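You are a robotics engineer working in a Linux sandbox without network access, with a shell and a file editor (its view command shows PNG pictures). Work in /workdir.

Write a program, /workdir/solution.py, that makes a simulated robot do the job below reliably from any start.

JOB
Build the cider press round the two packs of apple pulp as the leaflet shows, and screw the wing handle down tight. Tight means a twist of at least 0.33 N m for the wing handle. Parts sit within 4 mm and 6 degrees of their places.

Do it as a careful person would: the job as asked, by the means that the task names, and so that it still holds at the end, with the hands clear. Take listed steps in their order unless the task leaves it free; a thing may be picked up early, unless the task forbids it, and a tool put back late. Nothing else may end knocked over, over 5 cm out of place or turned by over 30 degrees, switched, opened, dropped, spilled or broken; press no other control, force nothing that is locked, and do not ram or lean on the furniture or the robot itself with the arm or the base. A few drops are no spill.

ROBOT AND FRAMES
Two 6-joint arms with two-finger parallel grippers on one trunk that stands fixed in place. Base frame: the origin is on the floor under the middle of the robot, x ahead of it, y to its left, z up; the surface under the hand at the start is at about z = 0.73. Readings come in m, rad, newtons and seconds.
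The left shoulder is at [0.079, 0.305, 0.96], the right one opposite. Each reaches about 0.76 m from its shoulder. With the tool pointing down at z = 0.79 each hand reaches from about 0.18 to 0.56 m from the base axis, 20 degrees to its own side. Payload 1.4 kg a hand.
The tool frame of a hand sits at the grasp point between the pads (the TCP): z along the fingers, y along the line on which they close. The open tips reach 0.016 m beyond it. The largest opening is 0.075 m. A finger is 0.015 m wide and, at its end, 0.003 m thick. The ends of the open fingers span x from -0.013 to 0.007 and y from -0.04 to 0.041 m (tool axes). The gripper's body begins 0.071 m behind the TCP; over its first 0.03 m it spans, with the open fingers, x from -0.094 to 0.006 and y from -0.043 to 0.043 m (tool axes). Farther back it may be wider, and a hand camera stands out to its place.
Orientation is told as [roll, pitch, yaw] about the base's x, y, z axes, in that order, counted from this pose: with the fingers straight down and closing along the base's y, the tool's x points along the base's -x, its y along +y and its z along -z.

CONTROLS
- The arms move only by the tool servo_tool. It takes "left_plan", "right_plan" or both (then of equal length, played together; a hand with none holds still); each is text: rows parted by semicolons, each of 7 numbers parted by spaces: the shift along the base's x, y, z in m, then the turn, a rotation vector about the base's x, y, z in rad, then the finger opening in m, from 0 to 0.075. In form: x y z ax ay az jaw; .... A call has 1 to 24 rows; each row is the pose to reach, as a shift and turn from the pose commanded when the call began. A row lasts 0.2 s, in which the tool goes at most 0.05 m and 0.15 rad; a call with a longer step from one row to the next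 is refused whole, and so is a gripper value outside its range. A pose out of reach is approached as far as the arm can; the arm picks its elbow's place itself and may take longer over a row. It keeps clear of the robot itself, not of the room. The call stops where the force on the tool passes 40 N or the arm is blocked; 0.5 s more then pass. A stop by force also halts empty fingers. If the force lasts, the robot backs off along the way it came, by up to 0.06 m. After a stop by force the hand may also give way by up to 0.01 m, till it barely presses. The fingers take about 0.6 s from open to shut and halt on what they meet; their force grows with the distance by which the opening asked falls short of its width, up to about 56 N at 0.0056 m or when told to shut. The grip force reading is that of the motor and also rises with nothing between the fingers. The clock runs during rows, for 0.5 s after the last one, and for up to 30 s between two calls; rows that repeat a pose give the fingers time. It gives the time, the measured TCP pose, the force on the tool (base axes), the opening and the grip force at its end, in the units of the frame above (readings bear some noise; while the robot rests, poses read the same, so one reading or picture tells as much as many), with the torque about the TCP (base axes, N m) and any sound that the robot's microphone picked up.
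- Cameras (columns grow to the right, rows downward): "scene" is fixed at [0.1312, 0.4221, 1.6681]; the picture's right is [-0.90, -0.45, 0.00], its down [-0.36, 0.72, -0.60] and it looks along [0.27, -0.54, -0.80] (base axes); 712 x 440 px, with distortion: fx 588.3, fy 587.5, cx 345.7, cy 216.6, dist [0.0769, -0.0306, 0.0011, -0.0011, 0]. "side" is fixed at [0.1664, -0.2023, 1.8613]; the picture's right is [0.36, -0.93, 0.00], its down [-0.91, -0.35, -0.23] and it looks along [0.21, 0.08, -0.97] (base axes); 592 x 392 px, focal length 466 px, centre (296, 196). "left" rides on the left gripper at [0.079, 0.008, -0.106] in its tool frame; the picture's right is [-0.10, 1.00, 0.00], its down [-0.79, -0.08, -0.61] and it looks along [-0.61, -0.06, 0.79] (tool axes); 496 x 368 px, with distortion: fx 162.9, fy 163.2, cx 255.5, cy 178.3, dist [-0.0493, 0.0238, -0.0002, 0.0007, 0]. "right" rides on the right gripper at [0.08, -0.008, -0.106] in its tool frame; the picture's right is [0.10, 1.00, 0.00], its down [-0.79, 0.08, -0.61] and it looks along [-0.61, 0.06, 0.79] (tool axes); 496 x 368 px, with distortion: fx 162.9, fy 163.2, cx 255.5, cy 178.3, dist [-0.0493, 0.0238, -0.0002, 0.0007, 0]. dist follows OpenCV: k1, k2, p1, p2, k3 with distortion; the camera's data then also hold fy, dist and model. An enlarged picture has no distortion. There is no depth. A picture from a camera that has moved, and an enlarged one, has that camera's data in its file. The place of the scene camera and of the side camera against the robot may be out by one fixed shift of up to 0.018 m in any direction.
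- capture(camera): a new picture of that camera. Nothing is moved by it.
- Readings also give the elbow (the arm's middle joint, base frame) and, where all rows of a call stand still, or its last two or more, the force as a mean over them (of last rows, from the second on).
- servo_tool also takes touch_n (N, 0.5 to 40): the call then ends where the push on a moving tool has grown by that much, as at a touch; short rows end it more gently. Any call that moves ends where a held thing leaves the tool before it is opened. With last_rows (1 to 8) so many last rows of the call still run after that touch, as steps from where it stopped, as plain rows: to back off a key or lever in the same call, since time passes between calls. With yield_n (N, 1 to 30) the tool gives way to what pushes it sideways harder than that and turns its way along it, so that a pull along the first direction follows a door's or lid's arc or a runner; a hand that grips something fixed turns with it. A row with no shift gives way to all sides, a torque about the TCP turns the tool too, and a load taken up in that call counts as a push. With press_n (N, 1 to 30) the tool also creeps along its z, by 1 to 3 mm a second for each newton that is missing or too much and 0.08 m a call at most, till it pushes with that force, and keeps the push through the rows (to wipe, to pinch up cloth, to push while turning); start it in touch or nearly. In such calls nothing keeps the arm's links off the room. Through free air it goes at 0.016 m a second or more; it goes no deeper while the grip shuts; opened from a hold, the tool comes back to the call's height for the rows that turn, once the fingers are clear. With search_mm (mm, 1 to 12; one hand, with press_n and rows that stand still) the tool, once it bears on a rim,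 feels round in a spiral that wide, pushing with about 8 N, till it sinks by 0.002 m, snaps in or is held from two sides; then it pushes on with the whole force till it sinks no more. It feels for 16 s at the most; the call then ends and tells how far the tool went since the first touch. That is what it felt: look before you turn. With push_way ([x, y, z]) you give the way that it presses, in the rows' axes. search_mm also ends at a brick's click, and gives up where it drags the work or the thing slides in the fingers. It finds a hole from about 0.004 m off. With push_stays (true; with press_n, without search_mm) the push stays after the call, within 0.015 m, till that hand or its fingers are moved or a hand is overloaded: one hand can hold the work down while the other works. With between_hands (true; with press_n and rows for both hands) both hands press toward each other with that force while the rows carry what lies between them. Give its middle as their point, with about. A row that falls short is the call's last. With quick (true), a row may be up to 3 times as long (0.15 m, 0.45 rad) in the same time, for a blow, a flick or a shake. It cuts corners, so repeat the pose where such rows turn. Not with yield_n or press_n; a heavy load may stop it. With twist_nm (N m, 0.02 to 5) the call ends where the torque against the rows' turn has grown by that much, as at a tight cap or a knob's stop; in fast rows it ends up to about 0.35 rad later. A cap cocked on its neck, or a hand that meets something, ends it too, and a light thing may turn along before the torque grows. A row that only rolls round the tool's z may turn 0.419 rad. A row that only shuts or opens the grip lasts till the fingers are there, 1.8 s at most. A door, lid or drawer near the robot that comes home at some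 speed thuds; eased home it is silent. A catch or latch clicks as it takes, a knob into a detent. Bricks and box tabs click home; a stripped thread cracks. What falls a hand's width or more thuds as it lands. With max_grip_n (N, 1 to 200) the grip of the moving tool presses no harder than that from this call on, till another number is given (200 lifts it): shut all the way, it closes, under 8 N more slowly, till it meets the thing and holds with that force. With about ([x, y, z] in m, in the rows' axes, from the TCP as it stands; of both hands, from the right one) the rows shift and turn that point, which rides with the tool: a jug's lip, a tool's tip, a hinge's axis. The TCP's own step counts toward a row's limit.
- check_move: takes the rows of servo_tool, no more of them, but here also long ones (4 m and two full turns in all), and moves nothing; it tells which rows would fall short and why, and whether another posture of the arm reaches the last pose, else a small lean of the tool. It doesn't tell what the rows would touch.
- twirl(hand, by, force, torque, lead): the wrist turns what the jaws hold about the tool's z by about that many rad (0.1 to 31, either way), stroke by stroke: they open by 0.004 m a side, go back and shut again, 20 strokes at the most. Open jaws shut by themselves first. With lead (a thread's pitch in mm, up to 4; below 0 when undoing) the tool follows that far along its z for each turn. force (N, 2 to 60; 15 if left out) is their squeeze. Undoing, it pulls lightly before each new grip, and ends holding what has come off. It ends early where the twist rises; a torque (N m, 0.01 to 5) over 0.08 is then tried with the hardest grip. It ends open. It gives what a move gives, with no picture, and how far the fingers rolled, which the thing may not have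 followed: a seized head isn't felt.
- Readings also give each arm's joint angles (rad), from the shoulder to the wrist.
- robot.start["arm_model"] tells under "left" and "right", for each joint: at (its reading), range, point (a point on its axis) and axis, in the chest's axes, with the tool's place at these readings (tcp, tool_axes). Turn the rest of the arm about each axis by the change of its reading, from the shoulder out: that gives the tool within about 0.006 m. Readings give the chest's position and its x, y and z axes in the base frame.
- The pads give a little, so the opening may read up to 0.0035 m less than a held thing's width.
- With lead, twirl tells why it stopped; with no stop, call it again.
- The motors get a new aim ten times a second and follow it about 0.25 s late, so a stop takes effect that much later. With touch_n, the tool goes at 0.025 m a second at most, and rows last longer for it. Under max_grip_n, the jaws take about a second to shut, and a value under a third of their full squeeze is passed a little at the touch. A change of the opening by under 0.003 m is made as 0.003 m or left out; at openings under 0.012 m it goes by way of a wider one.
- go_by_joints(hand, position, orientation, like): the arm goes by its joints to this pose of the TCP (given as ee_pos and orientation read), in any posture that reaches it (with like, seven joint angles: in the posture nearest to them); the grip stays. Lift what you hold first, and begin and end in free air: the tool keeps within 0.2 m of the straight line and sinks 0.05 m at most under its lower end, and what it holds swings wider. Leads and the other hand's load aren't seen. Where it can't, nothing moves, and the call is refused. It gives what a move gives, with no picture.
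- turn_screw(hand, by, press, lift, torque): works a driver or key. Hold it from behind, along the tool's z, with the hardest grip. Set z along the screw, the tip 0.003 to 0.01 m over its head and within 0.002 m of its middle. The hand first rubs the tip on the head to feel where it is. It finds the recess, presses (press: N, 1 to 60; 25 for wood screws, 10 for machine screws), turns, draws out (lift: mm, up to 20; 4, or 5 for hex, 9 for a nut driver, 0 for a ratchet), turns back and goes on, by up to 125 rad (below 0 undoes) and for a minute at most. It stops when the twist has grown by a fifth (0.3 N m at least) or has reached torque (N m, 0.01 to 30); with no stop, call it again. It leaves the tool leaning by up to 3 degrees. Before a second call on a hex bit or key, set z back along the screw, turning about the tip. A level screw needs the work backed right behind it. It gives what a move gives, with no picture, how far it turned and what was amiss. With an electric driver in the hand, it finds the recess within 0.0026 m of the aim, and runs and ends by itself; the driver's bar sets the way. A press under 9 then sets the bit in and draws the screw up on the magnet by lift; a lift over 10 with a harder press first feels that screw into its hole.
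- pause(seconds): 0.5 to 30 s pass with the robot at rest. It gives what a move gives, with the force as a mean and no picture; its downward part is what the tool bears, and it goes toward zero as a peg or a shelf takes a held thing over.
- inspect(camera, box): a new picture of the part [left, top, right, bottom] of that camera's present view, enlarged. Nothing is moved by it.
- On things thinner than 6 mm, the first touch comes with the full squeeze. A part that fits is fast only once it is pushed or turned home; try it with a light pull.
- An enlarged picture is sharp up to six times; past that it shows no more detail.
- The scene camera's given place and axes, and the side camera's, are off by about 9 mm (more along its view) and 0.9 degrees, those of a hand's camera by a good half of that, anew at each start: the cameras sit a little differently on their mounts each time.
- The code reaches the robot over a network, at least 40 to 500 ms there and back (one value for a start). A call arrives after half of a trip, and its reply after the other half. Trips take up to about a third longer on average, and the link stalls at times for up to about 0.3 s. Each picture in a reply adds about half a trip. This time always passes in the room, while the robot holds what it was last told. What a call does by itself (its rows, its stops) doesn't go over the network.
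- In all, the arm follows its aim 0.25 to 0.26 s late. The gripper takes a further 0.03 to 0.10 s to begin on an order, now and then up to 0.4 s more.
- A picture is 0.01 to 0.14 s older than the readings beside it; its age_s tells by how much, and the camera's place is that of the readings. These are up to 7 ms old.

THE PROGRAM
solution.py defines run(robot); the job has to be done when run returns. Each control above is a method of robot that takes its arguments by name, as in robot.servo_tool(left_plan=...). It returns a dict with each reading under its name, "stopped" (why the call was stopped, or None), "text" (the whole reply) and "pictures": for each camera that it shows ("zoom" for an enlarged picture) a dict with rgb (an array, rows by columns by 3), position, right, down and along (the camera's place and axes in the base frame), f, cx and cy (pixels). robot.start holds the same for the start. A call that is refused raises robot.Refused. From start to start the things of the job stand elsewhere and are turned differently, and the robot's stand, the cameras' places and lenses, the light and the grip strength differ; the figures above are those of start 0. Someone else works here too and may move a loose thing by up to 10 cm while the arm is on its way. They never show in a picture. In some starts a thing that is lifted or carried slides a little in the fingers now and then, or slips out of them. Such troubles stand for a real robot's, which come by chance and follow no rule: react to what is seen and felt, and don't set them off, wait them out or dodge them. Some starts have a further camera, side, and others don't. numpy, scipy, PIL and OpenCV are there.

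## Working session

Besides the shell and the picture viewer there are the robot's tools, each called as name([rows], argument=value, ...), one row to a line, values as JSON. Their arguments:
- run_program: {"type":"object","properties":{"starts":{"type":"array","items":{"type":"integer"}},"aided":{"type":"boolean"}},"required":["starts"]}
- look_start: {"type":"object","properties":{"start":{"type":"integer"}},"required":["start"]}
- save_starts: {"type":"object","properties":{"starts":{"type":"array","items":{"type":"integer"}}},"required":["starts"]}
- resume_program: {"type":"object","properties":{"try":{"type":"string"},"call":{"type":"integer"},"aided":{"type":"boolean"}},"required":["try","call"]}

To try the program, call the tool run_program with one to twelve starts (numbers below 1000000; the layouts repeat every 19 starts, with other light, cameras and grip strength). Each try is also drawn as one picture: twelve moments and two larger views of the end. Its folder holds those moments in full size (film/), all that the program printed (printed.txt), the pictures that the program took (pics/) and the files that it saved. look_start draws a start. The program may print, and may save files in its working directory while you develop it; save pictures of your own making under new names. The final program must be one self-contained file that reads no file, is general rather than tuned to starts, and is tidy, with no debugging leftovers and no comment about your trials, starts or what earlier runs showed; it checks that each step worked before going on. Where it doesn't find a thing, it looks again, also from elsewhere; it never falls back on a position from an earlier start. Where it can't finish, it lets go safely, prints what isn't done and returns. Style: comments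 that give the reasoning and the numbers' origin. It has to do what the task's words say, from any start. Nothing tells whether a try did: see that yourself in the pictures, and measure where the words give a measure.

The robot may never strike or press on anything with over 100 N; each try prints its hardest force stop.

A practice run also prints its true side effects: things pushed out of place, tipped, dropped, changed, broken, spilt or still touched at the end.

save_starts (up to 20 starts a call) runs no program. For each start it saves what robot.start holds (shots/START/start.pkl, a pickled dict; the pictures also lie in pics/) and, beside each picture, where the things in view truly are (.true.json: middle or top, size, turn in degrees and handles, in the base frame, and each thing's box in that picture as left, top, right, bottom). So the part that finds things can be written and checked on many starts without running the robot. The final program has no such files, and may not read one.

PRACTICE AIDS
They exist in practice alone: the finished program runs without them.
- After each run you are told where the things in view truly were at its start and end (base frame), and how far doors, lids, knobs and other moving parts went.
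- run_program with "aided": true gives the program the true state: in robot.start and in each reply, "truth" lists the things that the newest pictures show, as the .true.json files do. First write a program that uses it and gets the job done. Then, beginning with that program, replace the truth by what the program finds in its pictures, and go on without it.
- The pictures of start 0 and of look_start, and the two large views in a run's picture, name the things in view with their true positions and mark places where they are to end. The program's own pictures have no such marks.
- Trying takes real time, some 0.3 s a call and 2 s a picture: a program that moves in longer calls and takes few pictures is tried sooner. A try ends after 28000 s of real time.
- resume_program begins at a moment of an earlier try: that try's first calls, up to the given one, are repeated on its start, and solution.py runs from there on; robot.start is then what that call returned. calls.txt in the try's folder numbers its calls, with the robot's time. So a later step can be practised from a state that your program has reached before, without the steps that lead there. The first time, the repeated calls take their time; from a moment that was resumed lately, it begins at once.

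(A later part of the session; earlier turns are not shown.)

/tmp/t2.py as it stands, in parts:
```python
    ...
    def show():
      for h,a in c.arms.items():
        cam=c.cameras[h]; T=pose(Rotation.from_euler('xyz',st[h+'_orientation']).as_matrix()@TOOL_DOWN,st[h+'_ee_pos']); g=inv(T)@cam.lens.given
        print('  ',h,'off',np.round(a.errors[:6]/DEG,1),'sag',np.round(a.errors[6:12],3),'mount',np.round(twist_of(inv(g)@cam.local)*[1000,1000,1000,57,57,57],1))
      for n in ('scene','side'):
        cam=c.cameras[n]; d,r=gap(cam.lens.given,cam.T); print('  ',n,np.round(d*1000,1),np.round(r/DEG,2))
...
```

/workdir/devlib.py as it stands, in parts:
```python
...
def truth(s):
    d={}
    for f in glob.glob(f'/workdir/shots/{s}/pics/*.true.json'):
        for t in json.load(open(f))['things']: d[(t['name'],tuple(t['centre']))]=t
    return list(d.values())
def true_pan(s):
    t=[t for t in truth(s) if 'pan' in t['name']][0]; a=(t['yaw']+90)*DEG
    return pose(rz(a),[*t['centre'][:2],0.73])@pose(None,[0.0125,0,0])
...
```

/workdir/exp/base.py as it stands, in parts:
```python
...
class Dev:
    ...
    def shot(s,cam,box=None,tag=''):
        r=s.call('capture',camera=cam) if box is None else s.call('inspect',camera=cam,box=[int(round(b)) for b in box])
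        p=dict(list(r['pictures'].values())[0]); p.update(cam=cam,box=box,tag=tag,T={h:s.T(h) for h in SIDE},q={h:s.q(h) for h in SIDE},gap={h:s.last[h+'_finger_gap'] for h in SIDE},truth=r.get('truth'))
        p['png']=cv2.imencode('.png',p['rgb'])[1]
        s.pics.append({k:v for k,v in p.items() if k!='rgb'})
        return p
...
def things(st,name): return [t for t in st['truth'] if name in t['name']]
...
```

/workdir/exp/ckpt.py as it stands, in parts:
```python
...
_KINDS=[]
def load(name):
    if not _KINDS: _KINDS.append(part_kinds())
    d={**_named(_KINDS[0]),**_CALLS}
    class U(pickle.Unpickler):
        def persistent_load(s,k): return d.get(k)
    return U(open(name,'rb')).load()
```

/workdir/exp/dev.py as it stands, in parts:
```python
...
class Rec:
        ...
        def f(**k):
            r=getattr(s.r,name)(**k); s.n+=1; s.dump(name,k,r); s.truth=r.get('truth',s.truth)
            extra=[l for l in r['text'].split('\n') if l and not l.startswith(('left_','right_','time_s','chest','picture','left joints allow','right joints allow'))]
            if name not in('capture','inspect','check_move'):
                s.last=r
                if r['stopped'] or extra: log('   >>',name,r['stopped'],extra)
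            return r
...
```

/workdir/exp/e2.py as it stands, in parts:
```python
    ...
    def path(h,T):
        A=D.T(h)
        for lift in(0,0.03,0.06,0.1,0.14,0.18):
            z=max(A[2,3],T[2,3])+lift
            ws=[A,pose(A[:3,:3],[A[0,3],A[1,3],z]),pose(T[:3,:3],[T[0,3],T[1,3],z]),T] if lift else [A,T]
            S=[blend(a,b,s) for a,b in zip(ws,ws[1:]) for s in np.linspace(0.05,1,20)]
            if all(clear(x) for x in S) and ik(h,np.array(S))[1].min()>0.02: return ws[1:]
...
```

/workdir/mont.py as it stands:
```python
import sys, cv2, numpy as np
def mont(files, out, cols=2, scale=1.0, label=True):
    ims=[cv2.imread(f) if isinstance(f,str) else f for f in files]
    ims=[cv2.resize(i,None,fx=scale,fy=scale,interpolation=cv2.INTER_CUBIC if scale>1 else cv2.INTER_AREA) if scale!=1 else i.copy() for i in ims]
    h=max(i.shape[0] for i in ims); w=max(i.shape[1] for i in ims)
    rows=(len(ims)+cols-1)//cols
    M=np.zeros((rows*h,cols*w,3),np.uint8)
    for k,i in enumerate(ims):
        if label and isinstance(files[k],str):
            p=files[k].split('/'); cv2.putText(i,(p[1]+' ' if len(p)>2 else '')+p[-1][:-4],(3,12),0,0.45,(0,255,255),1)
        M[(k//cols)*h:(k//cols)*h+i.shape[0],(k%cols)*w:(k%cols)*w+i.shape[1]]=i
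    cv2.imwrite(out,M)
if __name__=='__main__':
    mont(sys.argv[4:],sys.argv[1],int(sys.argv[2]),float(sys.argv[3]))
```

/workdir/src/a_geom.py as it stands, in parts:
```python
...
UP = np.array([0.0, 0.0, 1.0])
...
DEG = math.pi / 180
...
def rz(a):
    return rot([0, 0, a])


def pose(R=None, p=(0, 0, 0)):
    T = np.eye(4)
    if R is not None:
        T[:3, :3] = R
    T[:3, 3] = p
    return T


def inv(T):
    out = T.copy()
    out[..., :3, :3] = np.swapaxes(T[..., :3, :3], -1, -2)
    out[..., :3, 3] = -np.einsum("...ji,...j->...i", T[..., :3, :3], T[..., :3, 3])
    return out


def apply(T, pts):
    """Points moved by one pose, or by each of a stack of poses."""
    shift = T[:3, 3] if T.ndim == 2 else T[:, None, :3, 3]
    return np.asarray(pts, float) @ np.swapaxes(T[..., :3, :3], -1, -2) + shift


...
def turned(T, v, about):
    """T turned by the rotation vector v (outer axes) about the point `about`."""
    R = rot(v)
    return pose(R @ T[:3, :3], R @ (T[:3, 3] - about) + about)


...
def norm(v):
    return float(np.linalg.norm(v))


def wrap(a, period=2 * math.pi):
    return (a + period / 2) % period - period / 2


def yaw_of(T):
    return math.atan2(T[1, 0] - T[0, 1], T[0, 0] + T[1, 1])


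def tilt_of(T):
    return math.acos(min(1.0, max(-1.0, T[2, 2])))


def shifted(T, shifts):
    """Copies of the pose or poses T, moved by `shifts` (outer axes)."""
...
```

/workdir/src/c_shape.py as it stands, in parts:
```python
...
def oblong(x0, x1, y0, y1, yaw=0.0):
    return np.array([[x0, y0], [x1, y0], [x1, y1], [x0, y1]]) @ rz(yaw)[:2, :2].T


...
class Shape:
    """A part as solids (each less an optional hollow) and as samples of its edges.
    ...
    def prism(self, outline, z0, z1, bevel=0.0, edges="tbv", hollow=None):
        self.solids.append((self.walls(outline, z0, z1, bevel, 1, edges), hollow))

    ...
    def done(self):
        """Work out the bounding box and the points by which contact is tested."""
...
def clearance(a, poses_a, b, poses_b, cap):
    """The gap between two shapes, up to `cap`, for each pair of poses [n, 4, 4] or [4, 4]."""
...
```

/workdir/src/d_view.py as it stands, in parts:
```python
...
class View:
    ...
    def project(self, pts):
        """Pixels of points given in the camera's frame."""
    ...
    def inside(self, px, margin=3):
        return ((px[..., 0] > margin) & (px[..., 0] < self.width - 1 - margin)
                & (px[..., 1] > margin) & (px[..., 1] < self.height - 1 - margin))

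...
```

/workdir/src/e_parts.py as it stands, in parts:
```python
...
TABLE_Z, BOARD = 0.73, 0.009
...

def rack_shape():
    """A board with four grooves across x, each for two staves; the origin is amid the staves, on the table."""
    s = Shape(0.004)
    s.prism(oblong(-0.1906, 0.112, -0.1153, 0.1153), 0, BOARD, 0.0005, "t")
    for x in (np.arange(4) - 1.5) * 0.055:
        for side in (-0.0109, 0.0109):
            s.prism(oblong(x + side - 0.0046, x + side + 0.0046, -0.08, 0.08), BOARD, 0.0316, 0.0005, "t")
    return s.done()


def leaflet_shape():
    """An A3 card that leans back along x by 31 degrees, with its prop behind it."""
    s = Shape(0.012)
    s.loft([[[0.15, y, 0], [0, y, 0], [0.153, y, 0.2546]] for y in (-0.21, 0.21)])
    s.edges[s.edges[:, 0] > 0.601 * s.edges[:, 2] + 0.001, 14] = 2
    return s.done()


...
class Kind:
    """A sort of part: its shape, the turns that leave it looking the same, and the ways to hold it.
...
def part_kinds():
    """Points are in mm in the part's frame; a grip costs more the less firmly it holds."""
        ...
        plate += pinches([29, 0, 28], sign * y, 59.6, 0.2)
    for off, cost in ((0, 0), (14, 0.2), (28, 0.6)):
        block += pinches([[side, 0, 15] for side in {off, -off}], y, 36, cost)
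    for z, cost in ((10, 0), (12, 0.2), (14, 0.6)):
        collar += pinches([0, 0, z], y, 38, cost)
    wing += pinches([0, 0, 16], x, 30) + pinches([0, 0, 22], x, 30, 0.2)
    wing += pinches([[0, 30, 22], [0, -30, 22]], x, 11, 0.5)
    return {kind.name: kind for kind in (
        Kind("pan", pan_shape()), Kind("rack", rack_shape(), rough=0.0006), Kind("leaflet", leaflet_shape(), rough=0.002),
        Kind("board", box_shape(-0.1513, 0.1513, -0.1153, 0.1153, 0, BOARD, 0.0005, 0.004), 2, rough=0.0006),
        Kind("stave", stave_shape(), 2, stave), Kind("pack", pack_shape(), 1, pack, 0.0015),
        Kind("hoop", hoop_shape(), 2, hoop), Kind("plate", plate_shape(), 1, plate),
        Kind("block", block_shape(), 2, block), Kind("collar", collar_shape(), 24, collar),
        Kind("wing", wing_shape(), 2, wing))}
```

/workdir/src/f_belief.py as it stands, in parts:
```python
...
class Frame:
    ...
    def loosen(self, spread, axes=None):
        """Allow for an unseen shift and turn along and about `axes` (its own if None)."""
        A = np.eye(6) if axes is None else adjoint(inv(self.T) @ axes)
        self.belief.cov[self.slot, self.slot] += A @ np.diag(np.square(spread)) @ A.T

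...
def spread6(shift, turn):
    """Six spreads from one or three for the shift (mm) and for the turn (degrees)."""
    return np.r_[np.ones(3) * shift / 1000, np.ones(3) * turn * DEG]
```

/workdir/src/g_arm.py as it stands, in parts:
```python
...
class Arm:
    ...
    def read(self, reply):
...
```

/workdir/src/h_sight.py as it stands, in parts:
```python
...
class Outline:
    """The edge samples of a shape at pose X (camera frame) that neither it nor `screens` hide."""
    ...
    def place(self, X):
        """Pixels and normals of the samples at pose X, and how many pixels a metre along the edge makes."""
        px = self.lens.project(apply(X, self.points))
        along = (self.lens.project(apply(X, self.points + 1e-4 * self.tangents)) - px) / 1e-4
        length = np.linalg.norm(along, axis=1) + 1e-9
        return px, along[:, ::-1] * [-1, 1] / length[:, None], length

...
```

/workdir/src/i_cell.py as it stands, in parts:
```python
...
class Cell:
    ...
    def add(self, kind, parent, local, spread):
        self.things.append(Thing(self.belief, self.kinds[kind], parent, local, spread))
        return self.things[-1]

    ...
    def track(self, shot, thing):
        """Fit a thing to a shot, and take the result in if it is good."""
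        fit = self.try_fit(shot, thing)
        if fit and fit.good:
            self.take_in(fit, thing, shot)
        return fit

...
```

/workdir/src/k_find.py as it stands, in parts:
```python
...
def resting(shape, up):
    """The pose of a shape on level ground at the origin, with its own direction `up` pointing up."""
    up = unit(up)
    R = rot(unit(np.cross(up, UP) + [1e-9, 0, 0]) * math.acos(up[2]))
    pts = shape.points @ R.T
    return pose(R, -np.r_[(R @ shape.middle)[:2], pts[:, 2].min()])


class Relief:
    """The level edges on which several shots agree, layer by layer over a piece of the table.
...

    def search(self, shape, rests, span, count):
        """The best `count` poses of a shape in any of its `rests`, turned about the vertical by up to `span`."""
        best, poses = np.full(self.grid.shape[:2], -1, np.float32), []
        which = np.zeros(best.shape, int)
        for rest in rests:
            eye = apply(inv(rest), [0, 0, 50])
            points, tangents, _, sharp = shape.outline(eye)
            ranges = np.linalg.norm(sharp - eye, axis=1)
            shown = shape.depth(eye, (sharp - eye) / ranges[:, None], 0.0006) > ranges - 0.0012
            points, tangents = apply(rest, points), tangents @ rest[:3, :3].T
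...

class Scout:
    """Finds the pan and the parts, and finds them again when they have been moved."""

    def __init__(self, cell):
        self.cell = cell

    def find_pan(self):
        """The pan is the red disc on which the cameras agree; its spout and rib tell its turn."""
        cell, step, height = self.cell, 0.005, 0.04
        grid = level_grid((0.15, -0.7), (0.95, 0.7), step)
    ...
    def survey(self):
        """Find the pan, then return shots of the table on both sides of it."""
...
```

View /tmp/m.png

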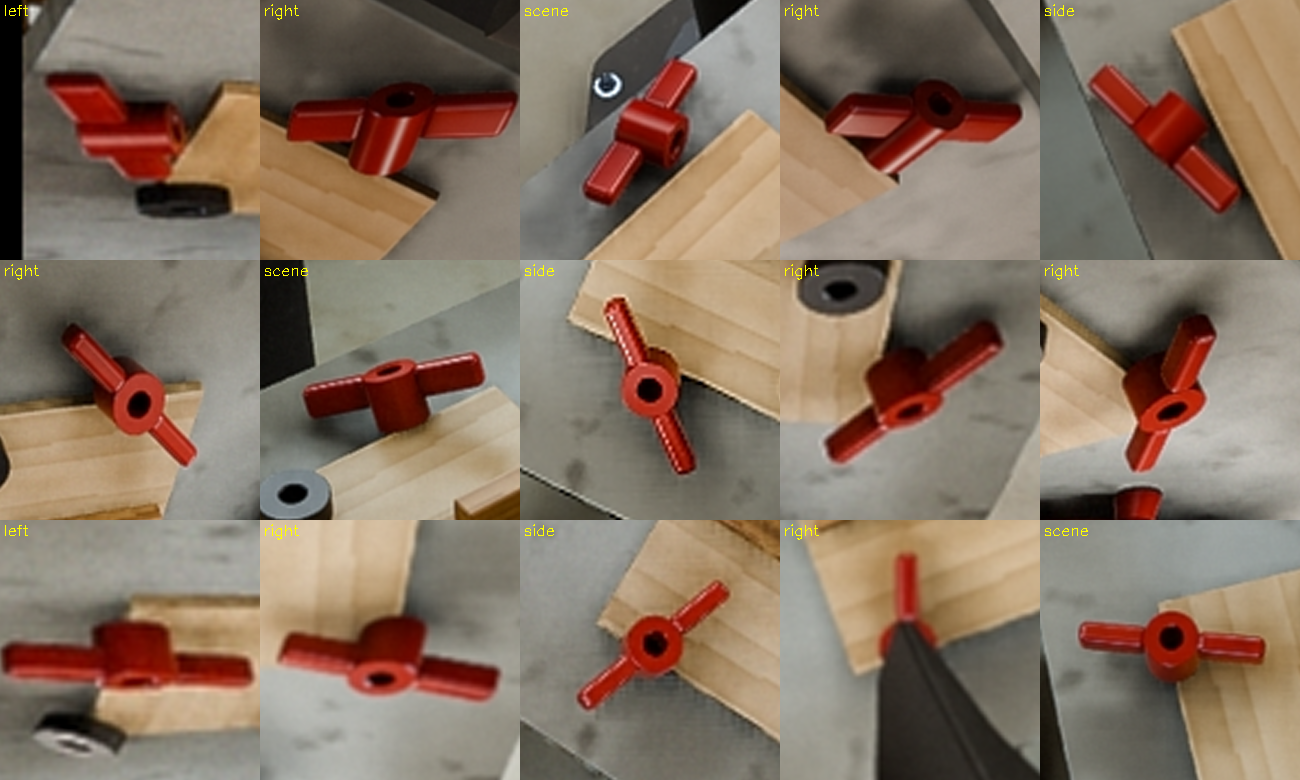

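```bash
cd /workdir && cat > /tmp/d2.py <<'EOF'
import sys,time; sys.path.insert(0,'/workdir')
from devlib import *
s=int(sys.argv[1]); c,shots=load(glob.glob(f'runs/012_start{s}/survey.pkl')[0]); m=c.pan.T[:3,3]
rel=Relief(c,shots,m[:2]-[.33,.56],m[:2]+[.25,.62])
def rests(sh,ups,zs=(0,BOARD)): return [shifted(resting(sh,u),[0,0,TABLE_Z+z]) for u in ups for z in zs]
def trial(name,T,tilt,keep=False):
    t=c.add(name,None,T,np.zeros(6)); t.loosen(spread6([3,3,3],[tilt,tilt,5]),pose(None,apply(T,t.shape.middle)))
    order=sorted(shots,key=lambda sh:-sh.view.focal[0]/norm(sh.T[:3,3]-T[:3,3]))
    fits=[f for sh in order if (f:=c.track(sh,t))]
    n=sum(f.stretches for f in fits)
    q=sum(f.quality*f.stretches for f in fits)/(n+10)
    out=q,len(fits),sum(f.good for f in fits),t.T,t
    if not keep: c.things.remove(t)
    return out
for name,groups,count in (('hoop',[([UP],np.pi,None)],1),('pack',[([UP],2*np.pi,None),([[1,0,0]],np.pi,[0]),([[-1,0,0]],np.pi,[0])],2),('plate',[([UP],2*np.pi,None)],2),('block',[([UP],np.pi,None)],1),
   ('wing',[([UP],np.pi,None),([[.4,0,1],[0,.3,1]],2*np.pi,[0]),([[1,0,0]],2*np.pi,[0])],1),('collar',[([UP],0.01,None),([[.4,0,1]],2*np.pi,[0])],1),('stave',[([UP],np.pi,[BOARD])],8),('rack',[([UP],2*np.pi,[0])],1),('board',[([UP],np.pi,[0])],1)):
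    sh=c.kinds[name].shape; t0=time.time(); res=[]; tilt={'wing':8,'collar':10,'pack':6,'rack':0.1,'board':0.1}.get(name,3)
    for ups,span,zs in groups:
        for v,T in rel.search(sh,rests(sh,ups,zs or (0,BOARD)),span,count+2):
            with c.belief.trial(): res.append((*trial(name,T,tilt)[:4],v,T))
    res.sort(key=lambda r:-r[0])
    print(name,'%.1fs'%(time.time()-t0),' | '.join('%.2f %d/%d v%.2f %s %d t%d'%(q,g,n,v,np.round(apply(T,sh.middle),3),yaw_of(T)/DEG,tilt_of(T)/DEG) for q,n,g,T,v,_ in res[:count+3]))
    k=0
    for r in res:
        if k<count and all(norm(apply(t.T,t.shape.middle)-apply(r[3],sh.middle))>0.02 for t in c.things if t.name==name): trial(name,r[5],tilt,True); k+=1
EOF
(python3 /tmp/d2.py 17 > /tmp/o1 &  python3 /tmp/d2.py 0 >/tmp/o2; wait); cat /tmp/o1 /tmp/o2 | cut -c1-560
```

```text
hoop 3.2s 0.50 7/8 v0.26 [ 0.527 -0.297  0.754] 177 t2 | 0.44 5/8 v0.17 [ 0.531 -0.302  0.752] 166 t3 | 0.41 4/8 v0.17 [ 0.516 -0.303  0.752] 106 t3
pack 5.3s 0.67 7/7 v0.23 [0.34  0.183 0.786] 3 t0 | 0.64 6/6 v0.22 [0.299 0.327 0.786] 46 t1 | 0.50 7/7 v0.17 [0.339 0.17  0.786] -25 t1 | 0.46 8/9 v0.13 [ 0.414 -0.072  0.752] 102 t87 | 0.45 6/9 v0.12 [ 0.517 -0.046  0.752] 100 t88
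plate 2.2s 0.65 6/6 v0.24 [ 0.4   -0.41   0.756] 3 t1 | 0.65 6/6 v0.16 [ 0.399 -0.407  0.756] 3 t1 | 0.65 6/6 v0.17 [ 0.4   -0.412  0.756] 2 t1 | 0.60 6/7 v0.23 [ 0.394 -0.298  0.756] 2 t2
block 1.0s 0.66 6/6 v0.23 [ 0.532 -0.43   0.75 ] 2 t2 | 0.63 6/6 v0.13 [ 0.528 -0.43   0.75 ] 2 t2 | 0.34 2/6 v0.13 [ 0.396 -0.413  0.739] 92 t6
wing 4.3s 0.59 6/6 v0.19 [ 0.264 -0.293  0.744] 33 t90 | 0.43 3/6 v0.14 [ 0.389 -0.408  0.747] 3 t105 | 0.36 3/6 v0.08 [ 0.263 -0.295  0.74 ] 21 t10 | 0.33 1/8 v0.08 [ 0.359 -0.301  0.744] 3 t4
collar 0.9s 0.61 6/6 v0.25 [ 0.305 -0.422  0.745] -28 t0 | 0.60 6/6 v0.22 [ 0.305 -0.422  0.745] 0 t0 | 0.40 5/6 v0.10 [ 0.567 -0.427  0.741] 12 t21 | 0.34 1/6 v0.10 [ 0.313 -0.458  0.736] 0 t5
stave 1.4s 0.57 6/6 v0.19 [0.396 0.288 0.796] 2 t0 | 0.52 7/7 v0.17 [0.511 0.206 0.796] 3 t0 | 0.50 6/7 v0.17 [0.566 0.208 0.795] 2 t0 | 0.50 6/7 v0.20 [0.456 0.202 0.796] 2 t0 | 0.48 6/7 v0.18 [0.4   0.202 0.797] 4 t4 | 0.48 6/6 v0.17 [0.45  0.292 0.796] 3 t2 | 0.46 6/6 v0.18 [0.56  0.299 0.795] 2 t0 | 0.46 7/7 v0.17 [0.505 0.298 0.796] 3 t3 | 0.20 1/3 v0.13 [ 0.159 -0.407  0.797] 173 t1 | 0.16 0/4 v0.14 [ 0.168 -0.396  0.797] 0 t0
rack 3.1s 0.35 1/7 v0.15 [ 0.444 -0.351  0.746] -177 t0 | 0.35 0/7 v0.14 [ 0.423 -0.353  0.741] -176 t0 | 0.32 0/7 v0.14 [ 0.345 -0.356  0.741] 1 t0
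board 1.5s 0.71 8/8 v0.20 [0.449 0.247 0.734] 3 t0 | 0.70 6/7 v0.26 [ 0.443 -0.351  0.733] 2 t0 | 0.46 6/7 v0.19 [ 0.482 -0.349  0.733] 2 t0
hoop 3.3s 0.57 7/7 v0.26 [ 0.578 -0.48   0.754] 0 t0 | 0.55 7/7 v0.21 [ 0.582 -0.484  0.754] -179 t0 | 0.46 5/7 v0.19 [ 0.57  -0.479  0.754] 110 t1
pack 4.9s 0.72 6/6 v0.37 [ 0.308 -0.077  0.75 ] 41 t89 | 0.56 6/6 v0.19 [ 0.311 -0.081  0.749] 132 t92 | 0.53 5/6 v0.24 [0.311 0.136 0.75 ] 141 t103 | 0.52 6/6 v0.18 [ 0.305 -0.075  0.75 ] 133 t91 | 0.48 5/6 v0.19 [ 0.314 -0.084  0.756] 48 t91
plate 2.4s 0.65 6/6 v0.26 [ 0.461 -0.564  0.756] 0 t2 | 0.65 6/6 v0.19 [ 0.462 -0.562  0.756] 0 t2 | 0.62 6/6 v0.24 [ 0.461 -0.452  0.756] 0 t2 | 0.62 6/6 v0.18 [ 0.462 -0.449  0.756] 0 t2
block 1.1s 0.69 6/6 v0.23 [ 0.593 -0.592  0.749] 0 t0 | 0.42 4/6 v0.14 [ 0.332 -0.061  0.752] 130 t4 | 0.38 3/6 v0.15 [ 0.458 -0.456  0.744] 89 t9
wing 3.7s 0.55 5/6 v0.19 [ 0.383 -0.478  0.752] 12 t0 | 0.54 5/6 v0.16 [ 0.383 -0.479  0.751] -167 t1 | 0.50 6/6 v0.16 [ 0.455 -0.566  0.744] 0 t96 | 0.44 4/6 v0.17 [ 0.454 -0.452  0.748] 2 t99
collar 0.9s 0.61 5/5 v0.20 [ 0.35  -0.621  0.742] 13 t21 | 0.60 5/5 v0.13 [ 0.35  -0.621  0.741] 0 t20 | 0.34 2/7 v0.12 [ 0.419 -0.246  0.748] 0 t16 | 0.31 2/3 v0.09 [0.308 0.179 0.745] 83 t17
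stave 1.6s 0.59 6/6 v0.15 [0.454 0.126 0.798] -3 t1 | 0.58 6/6 v0.17 [0.509 0.123 0.797] -2 t1 | 0.57 6/6 v0.18 [0.45  0.036 0.798] -2 t1 | 0.52 6/6 v0.16 [0.565 0.12  0.798] -2 t2 | 0.51 6/7 v0.16 [0.559 0.031 0.795] -2 t0 | 0.50 5/6 v0.19 [0.505 0.033 0.797] -2 t1 | 0.50 6/7 v0.16 [0.614 0.028 0.796] -3 t0 | 0.50 6/6 v0.20 [0.621 0.117 0.797] -2 t3 | 0.20 1/7 v0.14 [ 0.314 -0.177  0.796] 9 t1 | 0.15 0/7 v0.14 [ 0.308 -0.195  0.797] 0 t0
rack 2.9s 0.45 7/7 v0.14 [0.526 0.078 0.748] 177 t0 | 0.41 6/7 v0.15 [0.502 0.079 0.747] 177 t0 | 0.40 6/9 v0.14 [ 0.508 -0.507  0.748] -179 t0
board 1.4s 0.71 7/7 v0.30 [0.501 0.079 0.733] 177 t0 | 0.69 8/9 v0.26 [ 0.508 -0.508  0.732] 0 t0 | 0.52 7/7 v0.23 [0.523 0.078 0.733] 177 t0
```

```bash
cd /workdir && python3 - <<'EOF'
import re
p='src/e_parts.py'; s=open(p).read()
old=s[s.index('def rack_shape():'):s.index('def leaflet_shape():')]
new='''def rails_shape():
    """Four grooves across x, each for two staves, off the middle of a board and in its frame."""
    s = Shape(0.004)
    for x in (np.arange(4) - 1.5) * 0.055 + 0.0393:
        for side in (-0.0109, 0.0109):
            s.prism(oblong(x + side - 0.0046, x + side + 0.0046, -0.08, 0.08), BOARD, 0.0316, 0.0005, "t")
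    return s.done()


'''
s=s.replace(old,new)
s=s.replace('Kind("rack", rack_shape(), rough=0.0006)','Kind("rails", rails_shape(), rough=0.0006)')
open(p,'w').write(s)

p='src/k_find.py'; s=open(p).read()
s=s.replace('''    def search(self, shape, rests, span, count):
        """The best `count` poses of a shape in any of its `rests`, turned about the vertical by up to `span`."""''','''    def search(self, shape, rests, span, count):
        """Scores and poses of the best `count` places for a shape in any of `rests`, turned by up to `span`."""''')
s=s.replace('''class Scout:
''','''# How each kind may lie: its direction that points up, and the turn (degrees) after which it looks the same.
# A part that was set down on a board's edge leans by about 20 degrees, or has fallen over.
RESTS = {"board": [(UP, 180)], "hoop": [(UP, 180)], "plate": [(UP, 360), ((1, 0, 0), 360), ((0.5, 0, -1), 360)],
         "block": [(UP, 180), ((0, 1, 0), 180)], "stave": [(UP, 180), ((1, 0, 0), 180)],
         "collar": [(UP, 1), ((0.4, 0, 1), 360)],
         "pack": [(UP, 360), ((1, 0, 0), 180), ((-1, 0, 0), 180)],
         "wing": [(UP, 180), ((0.4, 0, 1), 360), ((0, 0.3, 1), 360), ((1, 0, 0), 360), (-UP, 180)]}
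PARTS = 2 * ["pack"] + 8 * ["stave"] + ["hoop", "plate", "plate", "block", "collar", "wing"]


class Scout:
''')
s+='''
    def examine(self, name, T, shots):
        """Add a thing at about the pose T and fit it to the shots; returns it and how well its edges show."""
        cell = self.cell
        thing = cell.add(name, None, T, np.zeros(6))
        lean = 0.1 if name == "board" else 0.25 / thing.shape.radius
        thing.loosen(spread6([3, 3, min(3, 5 * lean)], [lean, lean, 5]), pose(None, apply(T, thing.shape.middle)))
        finest = sorted(shots, key=lambda shot: norm(shot.T[:3, 3] - T[:3, 3]) / shot.view.focal[0])
        fits = [fit for shot in finest if (fit := cell.track(shot, thing))]
        return thing, sum(fit.quality * fit.stretches for fit in fits) / (10 + sum(fit.stretches for fit in fits))

    def identify(self, shots, wanted, low, high):
        """Add those of the `wanted` kinds that the shots show between two corners, the clearest first; returns them."""
        cell, relief, tries, found = self.cell, Relief(self.cell, shots, low, high), [], []

        def taken(name, T, depth):
            return any(clearance(cell.kinds[name].shape, T, t.shape, t.T, 0.001)[0] < -depth for t in cell.things)

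        for name in dict.fromkeys(wanted):
            shape, count, hits = cell.kinds[name].shape, wanted.count(name), []
            for up, span in RESTS[name]:
                rests = [shifted(resting(shape, up), [0, 0, TABLE_Z + z]) for z in (0, BOARD)[:1 + (name != "board")]]
                hits += relief.search(shape, rests, span * DEG, count + 2)
            hits = sorted((hit for hit in hits if not taken(name, hit[1], 0.011)), key=lambda hit: -hit[0])[:2 * count + 4]
            if name == "hoop":
                # Only its small tabs tell how the hoop is turned.
                hits += [(score, T @ pose(rz(a * DEG))) for score, T in hits[:1] for a in range(12, 180, 12)]
            for score, T in hits:
                with cell.belief.trial():
                    thing, quality = self.examine(name, T, shots)
                    tries.append((score + quality, name, thing.T))
                    cell.things.remove(thing)
        # The right kind in the right place scores 0.65 to 1; wood grain and shadows stay under 0.55.
        for score, name, T in sorted(tries, key=lambda one: -one[0]):
            if score > 0.57 and [t.name for t in found].count(name) < wanted.count(name) and not taken(name, T, 0.005):
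                found.append(self.examine(name, T, shots)[0])
                found[-1].score = score
        self.tries = tries
        return found
'''
open(p,'w').write(s)
EOF
cat > /tmp/d3.py <<'EOF'
import sys,time; sys.path.insert(0,'/workdir')
from devlib import *
NAMES={'oak stave':'stave','pack of apple pulp':'pack','half round plate':'plate','basket hoop':'hoop','bridge block':'block','thrust collar':'collar'}
import builtins
for s in map(int,sys.argv[1:]):
    import devlib
    if not devlib._KINDS: devlib._KINDS.append(part_kinds())
    c,shots=load(glob.glob(f'runs/012_start{s}/survey.pkl')[0]); m=c.pan.T[:3,3]; sc=Scout(c); t0=time.time()
    lo,hi=m[:2]-[.33,.56],m[:2]+[.25,.62]
    f=sc.identify(shots,['board']*2,lo,hi); f+=sc.identify(shots,PARTS,lo,hi)
    off=c.pan.T[:3,3]-true_pan(s)[:3,3]; tr=truth(s); out=[]
    for t in f:
        p=apply(t.T,t.shape.middle); cand=[u for u in tr if NAMES.get(u['name'])==t.name]
        if cand:
            u=min(cand,key=lambda u:norm(np.array(u['centre'])+off-p)); e='d%.0f y%d/%d t%d/%d'%(1000*norm((np.array(u['centre'])+off-p)[:2]),yaw_of(t.T)/DEG,wrap(u['yaw']+90,360),tilt_of(t.T)/DEG,u['tilt'])
        else: e='%s t%d'%(np.round(p,3),tilt_of(t.T)/DEG)
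        if t.name!='stave' or t.score<0.66: out.append('%s %.2f %s'%(t.name,t.score,e))
    rej=[(v,n) for v,n,T in sc.tries if all(norm(apply(T,c.kinds[n].shape.middle)-apply(t.T,t.shape.middle))>0.05 for t in c.things if t.name!='board')]
    print(s,len(f),'%.0fs'%(time.time()-t0),' | '.join(out),'|| best free false',sorted(rej)[-2:])
EOF
(python3 /tmp/d3.py 0 4 7 > /tmp/o1 2>&1 &  python3 /tmp/d3.py 10 13 17 >/tmp/o2 2>&1; wait); cat /tmp/o1 /tmp/o2 | cut -c1-900
```

```text
0 18 30s board 0.91 [ 0.508 -0.509  0.733] t0 | board 0.90 [0.503 0.078 0.734] t0 | pack 1.08 d1 y41/-138 t89/90 | plate 0.92 d1 y0/0 t2/0 | block 0.92 d2 y0/0 t0/0 | plate 0.87 d1 y0/0 t2/0 | hoop 0.85 d3 y0/0 t0/0 | collar 0.82 d2 y13/47 t21/21 | wing 0.75 [ 0.384 -0.479  0.752] t2 | pack 0.71 d1 y141/-129 t104/90 || best free false [(np.float64(0.5638970085941785), 'stave'), (np.float64(0.6288999911450854), 'stave')]
4 18 31s board 0.89 [ 0.494 -0.248  0.733] t0 | board 0.77 [0.507 0.34  0.733] t0 | pack 0.97 d1 y152/-27 t90/90 | hoop 0.85 d1 y179/0 t1/0 | block 0.84 d1 y0/0 t1/0 | plate 0.84 d1 y0/0 t2/0 | plate 0.84 d1 y-1/0 t3/0 | pack 0.81 d2 y-49/-50 t0/0 | collar 0.80 d1 y0/-74 t24/28 | wing 0.78 [ 0.346 -0.163  0.752] t1 | stave 0.64 d1 y1/3 t0/0 | stave 0.64 d2 y2/3 t0/0 || best free false [(np.float64(0.6261120255771901), 'stave'), (np.float64(0.6263237035474682), 'pack')]
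7 14 30s board 0.91 [ 0.46  -0.134  0.734] t0 | board 0.85 [ 0.46  -0.134  0.734] t0 | block 0.94 d3 y4/5 t0/0 | collar 0.91 d3 y-28/43 t1/0 | plate 0.90 d3 y4/5 t0/0 | plate 0.87 d3 y4/5 t0/0 | pack 0.80 d3 y-3/-3 t0/0 | wing 0.76 [ 0.305 -0.043  0.754] t5 | hoop 0.66 d12 y4/5 t0/0 | stave 0.63 d1 y-3/-3 t1/0 | stave 0.62 d3 y-3/-3 t2/0 | stave 0.62 d2 y-4/-3 t0/0 | stave 0.60 d2 y-1/-3 t5/0 || best free false [(np.float64(0.557455973981523), 'plate'), (np.float64(0.5638834520760125), 'plate')]
10 18 30s board 0.91 [ 0.485 -0.498  0.734] t0 | board 0.84 [ 0.485 -0.498  0.734] t0 | collar 0.88 d2 y-56/-160 t1/0 | plate 0.86 d2 y-1/-1 t2/0 | plate 0.83 d1 y2/2 t3/0 | hoop 0.81 d5 y2/2 t0/0 | wing 0.80 [ 0.347 -0.465  0.753] t0 | block 0.79 d1 y2/2 t0/0 | pack 0.74 d2 y-148/-149 t1/0 | pack 0.71 d1 y147/147 t11/12 | stave 0.66 d1 y0/1 t0/0 | stave 0.66 d649 y-4/1 t85/0 | stave 0.65 d2 y0/1 t0/0 | stave 0.65 d2 y0/1 t0/0 || best free false [(np.float64(0.6238703331095574), 'stave'), (np.float64(0.6409327905059616), 'pack')]
13 18 31s board 0.83 [0.511 0.498 0.734] t0 | board 0.83 [ 0.512 -0.086  0.733] t0 | block 0.97 d2 y0/1 t0/0 | plate 0.91 d2 y-107/-108 t0/0 | pack 0.87 d1 y1/1 t0/0 | collar 0.86 d2 y-55/-74 t1/0 | plate 0.85 d1 y0/1 t2/0 | hoop 0.84 d1 y0/1 t1/0 | wing 0.78 [ 0.347 -0.027  0.749] t23 | pack 0.69 d1 y-175/-177 t0/0 | stave 0.65 d2 y1/1 t1/0 | stave 0.64 d477 y91/1 t86/0 | stave 0.62 d1 y2/1 t0/0 || best free false [(np.float64(0.6164359624139166), 'stave'), (np.float64(0.6304680461474625), 'plate')]
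17 17 31s board 0.83 [ 0.444 -0.351  0.734] t0 | board 0.81 [0.449 0.247 0.734] t0 | plate 0.91 d2 y2/3 t1/0 | pack 0.89 d1 y3/3 t0/0 | block 0.89 d2 y2/3 t2/0 | pack 0.87 d2 y46/46 t1/0 | collar 0.85 d2 y-29/-144 t0/0 | plate 0.83 d1 y2/3 t2/0 | wing 0.77 [ 0.266 -0.292  0.744] t90 | stave 0.65 d1 y2/3 t0/0 | stave 0.65 d3 y2/3 t3/0 | stave 0.64 d498 y98/3 t89/0 | stave 0.64 d2 y3/3 t1/0 | stave 0.63 d6 y3/3 t5/0 || best free false [(np.float64(0.7430360374300438), 'hoop'), (np.float64(0.7893807770590853), 'hoop')]
```

```bash
cd /workdir && cat > /tmp/v2.py <<'EOF'
import sys; sys.path.insert(0,'/workdir')
from devlib import *
s=int(sys.argv[1]); c,shots=load(glob.glob(f'runs/012_start{s}/survey.pkl')[0])
ims=[]
for sh in shots[:5]:
    im=cv2.resize(sh.view.rgb[:,:,::-1],(420,300)); cv2.putText(im,sh.name,(3,15),0,0.5,(0,255,255),1); ims.append(im)
ims.append(ims[0]*0)
cv2.imwrite('/tmp/m.png',np.vstack([np.hstack(ims[:3]),np.hstack(ims[3:6])])); print(c.pan.T[:3,3],[(t['name'][-5:],t['centre']) for t in truth(s) if 'pulp' in t['name'] or 'stave' in t['name']])
EOF
python3 /tmp/v2.py 7
```

```text
[0.4806 0.142  0.7301] [('stave', [0.577, 0.465, 0.796]), ('stave', [0.572, 0.375, 0.796]), ('stave', [0.522, 0.468, 0.796]), ('stave', [0.517, 0.378, 0.796]), ('stave', [0.467, 0.471, 0.796]), ('stave', [0.462, 0.381, 0.796]), ('stave', [0.412, 0.473, 0.796]), ('stave', [0.407, 0.384, 0.796]), (' pulp', [0.352, 0.488, 0.786]), (' pulp', [0.269, 0.338, 0.751])]
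```

View /tmp/m.png

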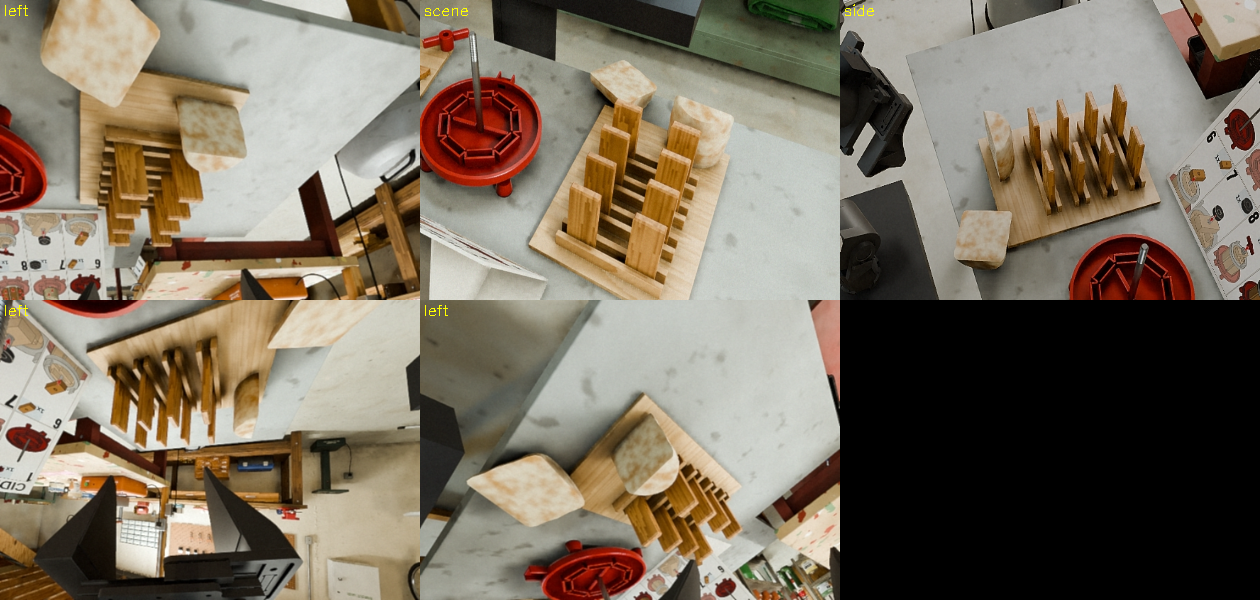

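```bash
cd /workdir && cat > /tmp/d4.py <<'EOF'
import sys,time; sys.path.insert(0,'/workdir')
from devlib import *
s=int(sys.argv[1]); c,shots=load(glob.glob(f'runs/012_start{s}/survey.pkl')[0]); m=c.pan.T[:3,3]; sc=Scout(c)
lo,hi=m[:2]-[.33,.56],m[:2]+[.25,.62]
for w in (['board']*2,['pack']*2,['hoop'],['stave']*8):
    f=sc.identify(shots,w,lo,hi); sh=c.kinds[w[0]].shape
    print(w[0],' | '.join('%.2f %s y%d t%d'%(v,np.round(apply(T,sh.middle),3),yaw_of(T)/DEG,tilt_of(T)/DEG) for v,n,T in sorted(sc.tries,key=lambda o:-o[0])[:9]))
EOF
(python3 /tmp/d4.py 7 > /tmp/o1 2>&1 &  python3 /tmp/d4.py 17 >/tmp/o2 2>&1; wait); cat /tmp/o1 /tmp/o2 | cut -c1-900
```

```text
board 0.91 [ 0.466 -0.132  0.734] y5 t0 | 0.85 [ 0.459 -0.133  0.734] y5 t0 | 0.74 [ 0.48  -0.129  0.734] y6 t0 | 0.70 [0.465 0.42  0.734] y177 t0
pack 0.80 [0.358 0.479 0.787] y-3 t0 | 0.62 [ 0.551 -0.196  0.749] y11 t88 | 0.58 [0.357 0.468 0.787] y-27 t0 | 0.55 [0.273 0.331 0.746] y149 t91 | 0.54 [ 0.518 -0.103  0.757] y90 t92 | 0.51 [ 0.366 -0.204  0.751] y101 t89 | 0.45 [0.219 0.21  0.774] y-1 t1 | 0.43 [0.283 0.097 0.75 ] y92 t89
hoop 0.63 [ 0.529 -0.096  0.752] y175 t1 | 0.63 [ 0.53  -0.097  0.751] y-151 t1 | 0.63 [ 0.529 -0.097  0.751] y-115 t1 | 0.62 [ 0.529 -0.097  0.752] y-142 t1 | 0.62 [ 0.529 -0.097  0.751] y-126 t1 | 0.62 [ 0.529 -0.097  0.751] y-104 t1 | 0.61 [ 0.529 -0.097  0.751] y158 t1 | 0.60 [ 0.529 -0.097  0.751] y138 t1 | 0.60 [ 0.529 -0.097  0.752] y-93 t1
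stave 0.70 [0.419 0.464 0.796] y-4 t1 | 0.69 [0.414 0.374 0.796] y-3 t1 | 0.64 [0.523 0.368 0.797] y-2 t1 | 0.62 [0.578 0.364 0.796] y-3 t0 | 0.59 [0.58  0.454 0.798] y-1 t5 | 0.58 [ 0.451 -0.228  0.735] y1 t89 | 0.57 [0.463 0.37  0.797] y-3 t6 | 0.56 [0.472 0.133 0.791] y124 t2 | 0.56 [0.478 0.46  0.796] y0 t8
board 0.83 [ 0.444 -0.351  0.734] y2 t0 | 0.81 [0.449 0.248 0.734] y3 t0 | 0.64 [ 0.483 -0.349  0.734] y2 t0 | 0.64 [ 0.46  -0.349  0.734] y3 t0
pack 0.89 [0.341 0.184 0.786] y3 t0 | 0.87 [0.3   0.328 0.786] y46 t1 | 0.68 [0.339 0.171 0.786] y-25 t1 | 0.61 [0.307 0.319 0.785] y21 t1 | 0.59 [ 0.532 -0.414  0.747] y4 t88 | 0.53 [ 0.524 -0.416  0.757] y4 t87 | 0.51 [ 0.374 -0.299  0.761] y89 t86 | 0.49 [ 0.405 -0.29   0.76 ] y92 t91
hoop 0.79 [ 0.527 -0.297  0.755] y177 t2 | 0.74 [ 0.526 -0.297  0.755] y-174 t2 | 0.73 [ 0.527 -0.297  0.755] y-155 t2 | 0.73 [ 0.527 -0.297  0.755] y-18 t2 | 0.72 [ 0.527 -0.297  0.755] y-30 t2 | 0.71 [ 0.527 -0.297  0.755] y-136 t2 | 0.70 [ 0.527 -0.296  0.755] y-153 t3 | 0.70 [ 0.527 -0.297  0.753] y-86 t3 | 0.70 [ 0.527 -0.297  0.753] y-72 t3
stave 0.77 [0.397 0.288 0.796] y2 t0 | 0.67 [0.511 0.205 0.796] y3 t0 | 0.67 [0.567 0.208 0.795] y2 t0 | 0.66 [0.451 0.292 0.797] y2 t1 | 0.66 [0.456 0.204 0.798] y2 t3 | 0.65 [0.4   0.202 0.797] y4 t4 | 0.65 [0.562 0.298 0.795] y2 t1 | 0.64 [ 0.349 -0.297  0.734] y97 t89 | 0.63 [0.506 0.298 0.796] y3 t3
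```

```bash
cd /workdir && python3 - <<'EOF'
from devlib import *
seen=set()
for t in truth(2):
    if t['name'] not in seen: seen.add(t['name']); print({k:v for k,v in t.items() if k not in('box',)})
for k,v in part_kinds().items(): print(k,np.round((v.shape.high-v.shape.low)*1000,1),len(getattr(v,'tools',[])))
EOF
sed -n 60,120p devlib.py; ls runs runs/005_start2
```

```text
{'name': 'press pan', 'centre': [0.496, -0.132, 0.838], 'size': [0.214, 0.239, 0.216], 'yaw': -95.0, 'tilt': 0, 'foot_top_z': [0.73, 0.945]}
{'name': 'oak stave', 'centre': [0.617, 0.254, 0.796], 'size': [0.042, 0.011, 0.115], 'yaw': -86.0, 'tilt': 0, 'foot_top_z': [0.739, 0.854]}
{'name': 'pack of apple pulp', 'centre': [0.403, 0.276, 0.786], 'size': [0.095, 0.04, 0.094], 'yaw': 105.0, 'tilt': 0, 'foot_top_z': [0.739, 0.833]}
{'name': 'half round plate', 'centre': [0.456, -0.339, 0.757], 'size': [0.102, 0.044, 0.037], 'yaw': -93.0, 'tilt': 0, 'foot_top_z': [0.739, 0.776]}
{'name': 'basket hoop', 'centre': [0.568, -0.372, 0.759], 'size': [0.153, 0.153, 0.041], 'yaw': -93.0, 'tilt': 0, 'foot_top_z': [0.739, 0.78]}
{'name': 'bridge block', 'centre': [0.579, -0.486, 0.751], 'size': [0.036, 0.092, 0.024], 'yaw': -93.0, 'tilt': 0, 'foot_top_z': [0.739, 0.763]}
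{'name': 'thrust collar', 'centre': [0.377, -0.466, 0.746], 'size': [0.038, 0.038, 0.014], 'yaw': -93.0, 'tilt': 0, 'foot_top_z': [0.739, 0.753]}
pan [238.7 214.  215.5] 0
rails [196. 160.   0.] 0
leaflet [153.  420.  254.6] 0
board [302.6 230.6   9. ] 0
stave [ 11.  42. 115.] 684
pack [40. 95. 94.] 1126
hoop [153. 153.  41.] 38
plate [ 43.7 101.8  37. ] 239
block [92. 36. 24.] 219
collar [38. 38. 14.] 144
wing [30. 97. 30.] 147
    return list(d.values())
def true_pan(s):
    t=[t for t in truth(s) if 'pan' in t['name']][0]; a=(t['yaw']+90)*DEG
    return pose(rz(a),[*t['centre'][:2],0.73])@pose(None,[0.0125,0,0])
def recs(run):
    f=open(glob.glob(f'/workdir/runs/{run}*/rec.pkl')[0],'rb'); out=[]
    while True:
        try: out.append(pickle.load(f))
        except EOFError: return out
def recview(R,n):
    p=dict(next(iter(R[n][2]['pictures'].values()))); p['rgb']=cv2.imdecode(p['rgb'],1); return View(p)
def fitparams(make,P,free,obs,sigs=(3,2,1.5,1.2,1.2),prior=0.003):
    """make(P)->Shape ; obs=[[view,X,occluders]]; poses are refined too. Samples are matched by nearest point when counts differ."""
    from scipy.spatial import cKDTree
    P=dict(P); P0=dict(P)
    for sig in sigs:
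        sh=make(P); shs=[make({**P,k:P[k]+2e-5}) for k in free]; m=len(free)
        A=np.eye(m)/prior**2; b=-np.array([P[k]-P0[k] for k in free])/prior**2; keep=[]
        for o in obs:
            v,X,occ=o; Pc,px,n,idx=samples(v,sh,X,occ)
            if len(px)<10: continue
            c=Pc.mean(0); J=np.einsum('nij,ni->nj',jac(v,Pc,c),n); r,w=match1(v,px,n,sig); w=w/sig**2/5
            eye=inv(X)[:3,3]; K=[]
            for s2 in shs:
                Q=apply(X,s2.outline(eye)[0]); d,j=cKDTree(Q).query(Pc); K.append(np.where(d<2e-4,((v.project(Q[j])-px)*n).sum(1)/2e-5,0))
            K=np.array(K).T; H=J.T@(J*w[:,None])+np.diag(np.repeat([.01,.1],3)**-2.); B=J.T@(K*w[:,None]); g=J.T@(w*r); Hi=np.linalg.inv(H)
            A+=K.T@(K*w[:,None])-B.T@Hi@B; b+=K.T@(w*r)-B.T@Hi@g; keep.append((o,Hi,B,g,c,(w*sig**2*5).mean()))
        d=np.linalg.solve(A,b)
        for k,x in zip(free,d): P[k]+=x
        for o,Hi,B,g,c,_ in keep: o[1]=bump(o[1],Hi@(g-B@d),c)
    sd=np.sqrt(np.diag(np.linalg.inv(A)))
    print(' '.join('%s=%.1f(%.1f)'%(k,P[k]*1000,s*1000) for k,s in zip(free,sd)),'q %.3f'%np.mean([k[-1] for k in keep])); return P
runs:
002_start0
004_start2
005_start2
006_start18
007_start2
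008_start2
009_start0
009_start11
009_start4
010_start4
011_start4
012_start0
012_start10
012_start13
012_start17
012_start4
012_start7

runs/005_start2:
calls.txt
film
film.png
log.pkl
pics
printed.txt
solution.py
```

```bash
cd /workdir && sed -i 's/BOARD, 0.0316, 0.0005, "t")/BOARD, 0.0316, 0.0005, "tv")/' src/e_parts.py && cat > /tmp/v3.py <<'EOF'
import sys; sys.path.insert(0,'/workdir')
from devlib import *
def crop(sh,items,p,half=0.1,size=420):
    X=apply(inv(sh.T),np.array([p])); px=sh.view.project(X)[0]
    if X[0,2]<0.02 or not sh.view.inside(px): return None
    r=half*sh.view.focal[0]/X[0,2]; k=size/2/r
    M=np.array([[1/k,0,px[0]-r],[0,1/k,px[1]-r]])
    im=cv2.warpAffine(sh.view.rgb[:,:,::-1].copy(),M,(size,size),flags=cv2.INTER_CUBIC|cv2.WARP_INVERSE_MAP)
    for shape,T in items:
        X=inv(sh.T)@T; o=Outline(sh.view,shape,X)
        for q in (o.place(X)[0]-px+r)*k: cv2.circle(im,(int(q[0]*16),int(q[1]*16)),9,(0,255,0),-1,cv2.LINE_AA,4)
    cv2.putText(im,sh.name,(3,15),0,0.5,(0,255,255),1); return im
if __name__=='__main__':
    c,shots=load(glob.glob(f'runs/012_start17/survey.pkl')[0]); m=c.pan.T[:3,3]; sc=Scout(c)
    lo,hi=m[:2]-[.33,.56],m[:2]+[.25,0]
    sc.identify(shots,['board','plate','plate','block'],lo,hi)
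    T=pose(rz(-3*DEG),[0.527,-0.297,0.739])
    o=[x for sh in shots[5:] if (x:=crop(sh,[(c.kinds['hoop'].shape,T)],[0.527,-0.297,0.755])) is not None]
    o+=[o[0]*0]*6
    cv2.imwrite('/tmp/m.png',np.vstack([np.hstack(o[:3]),np.hstack(o[3:6])]))
EOF
python3 /tmp/v3.py
```

```text
(no output)
```

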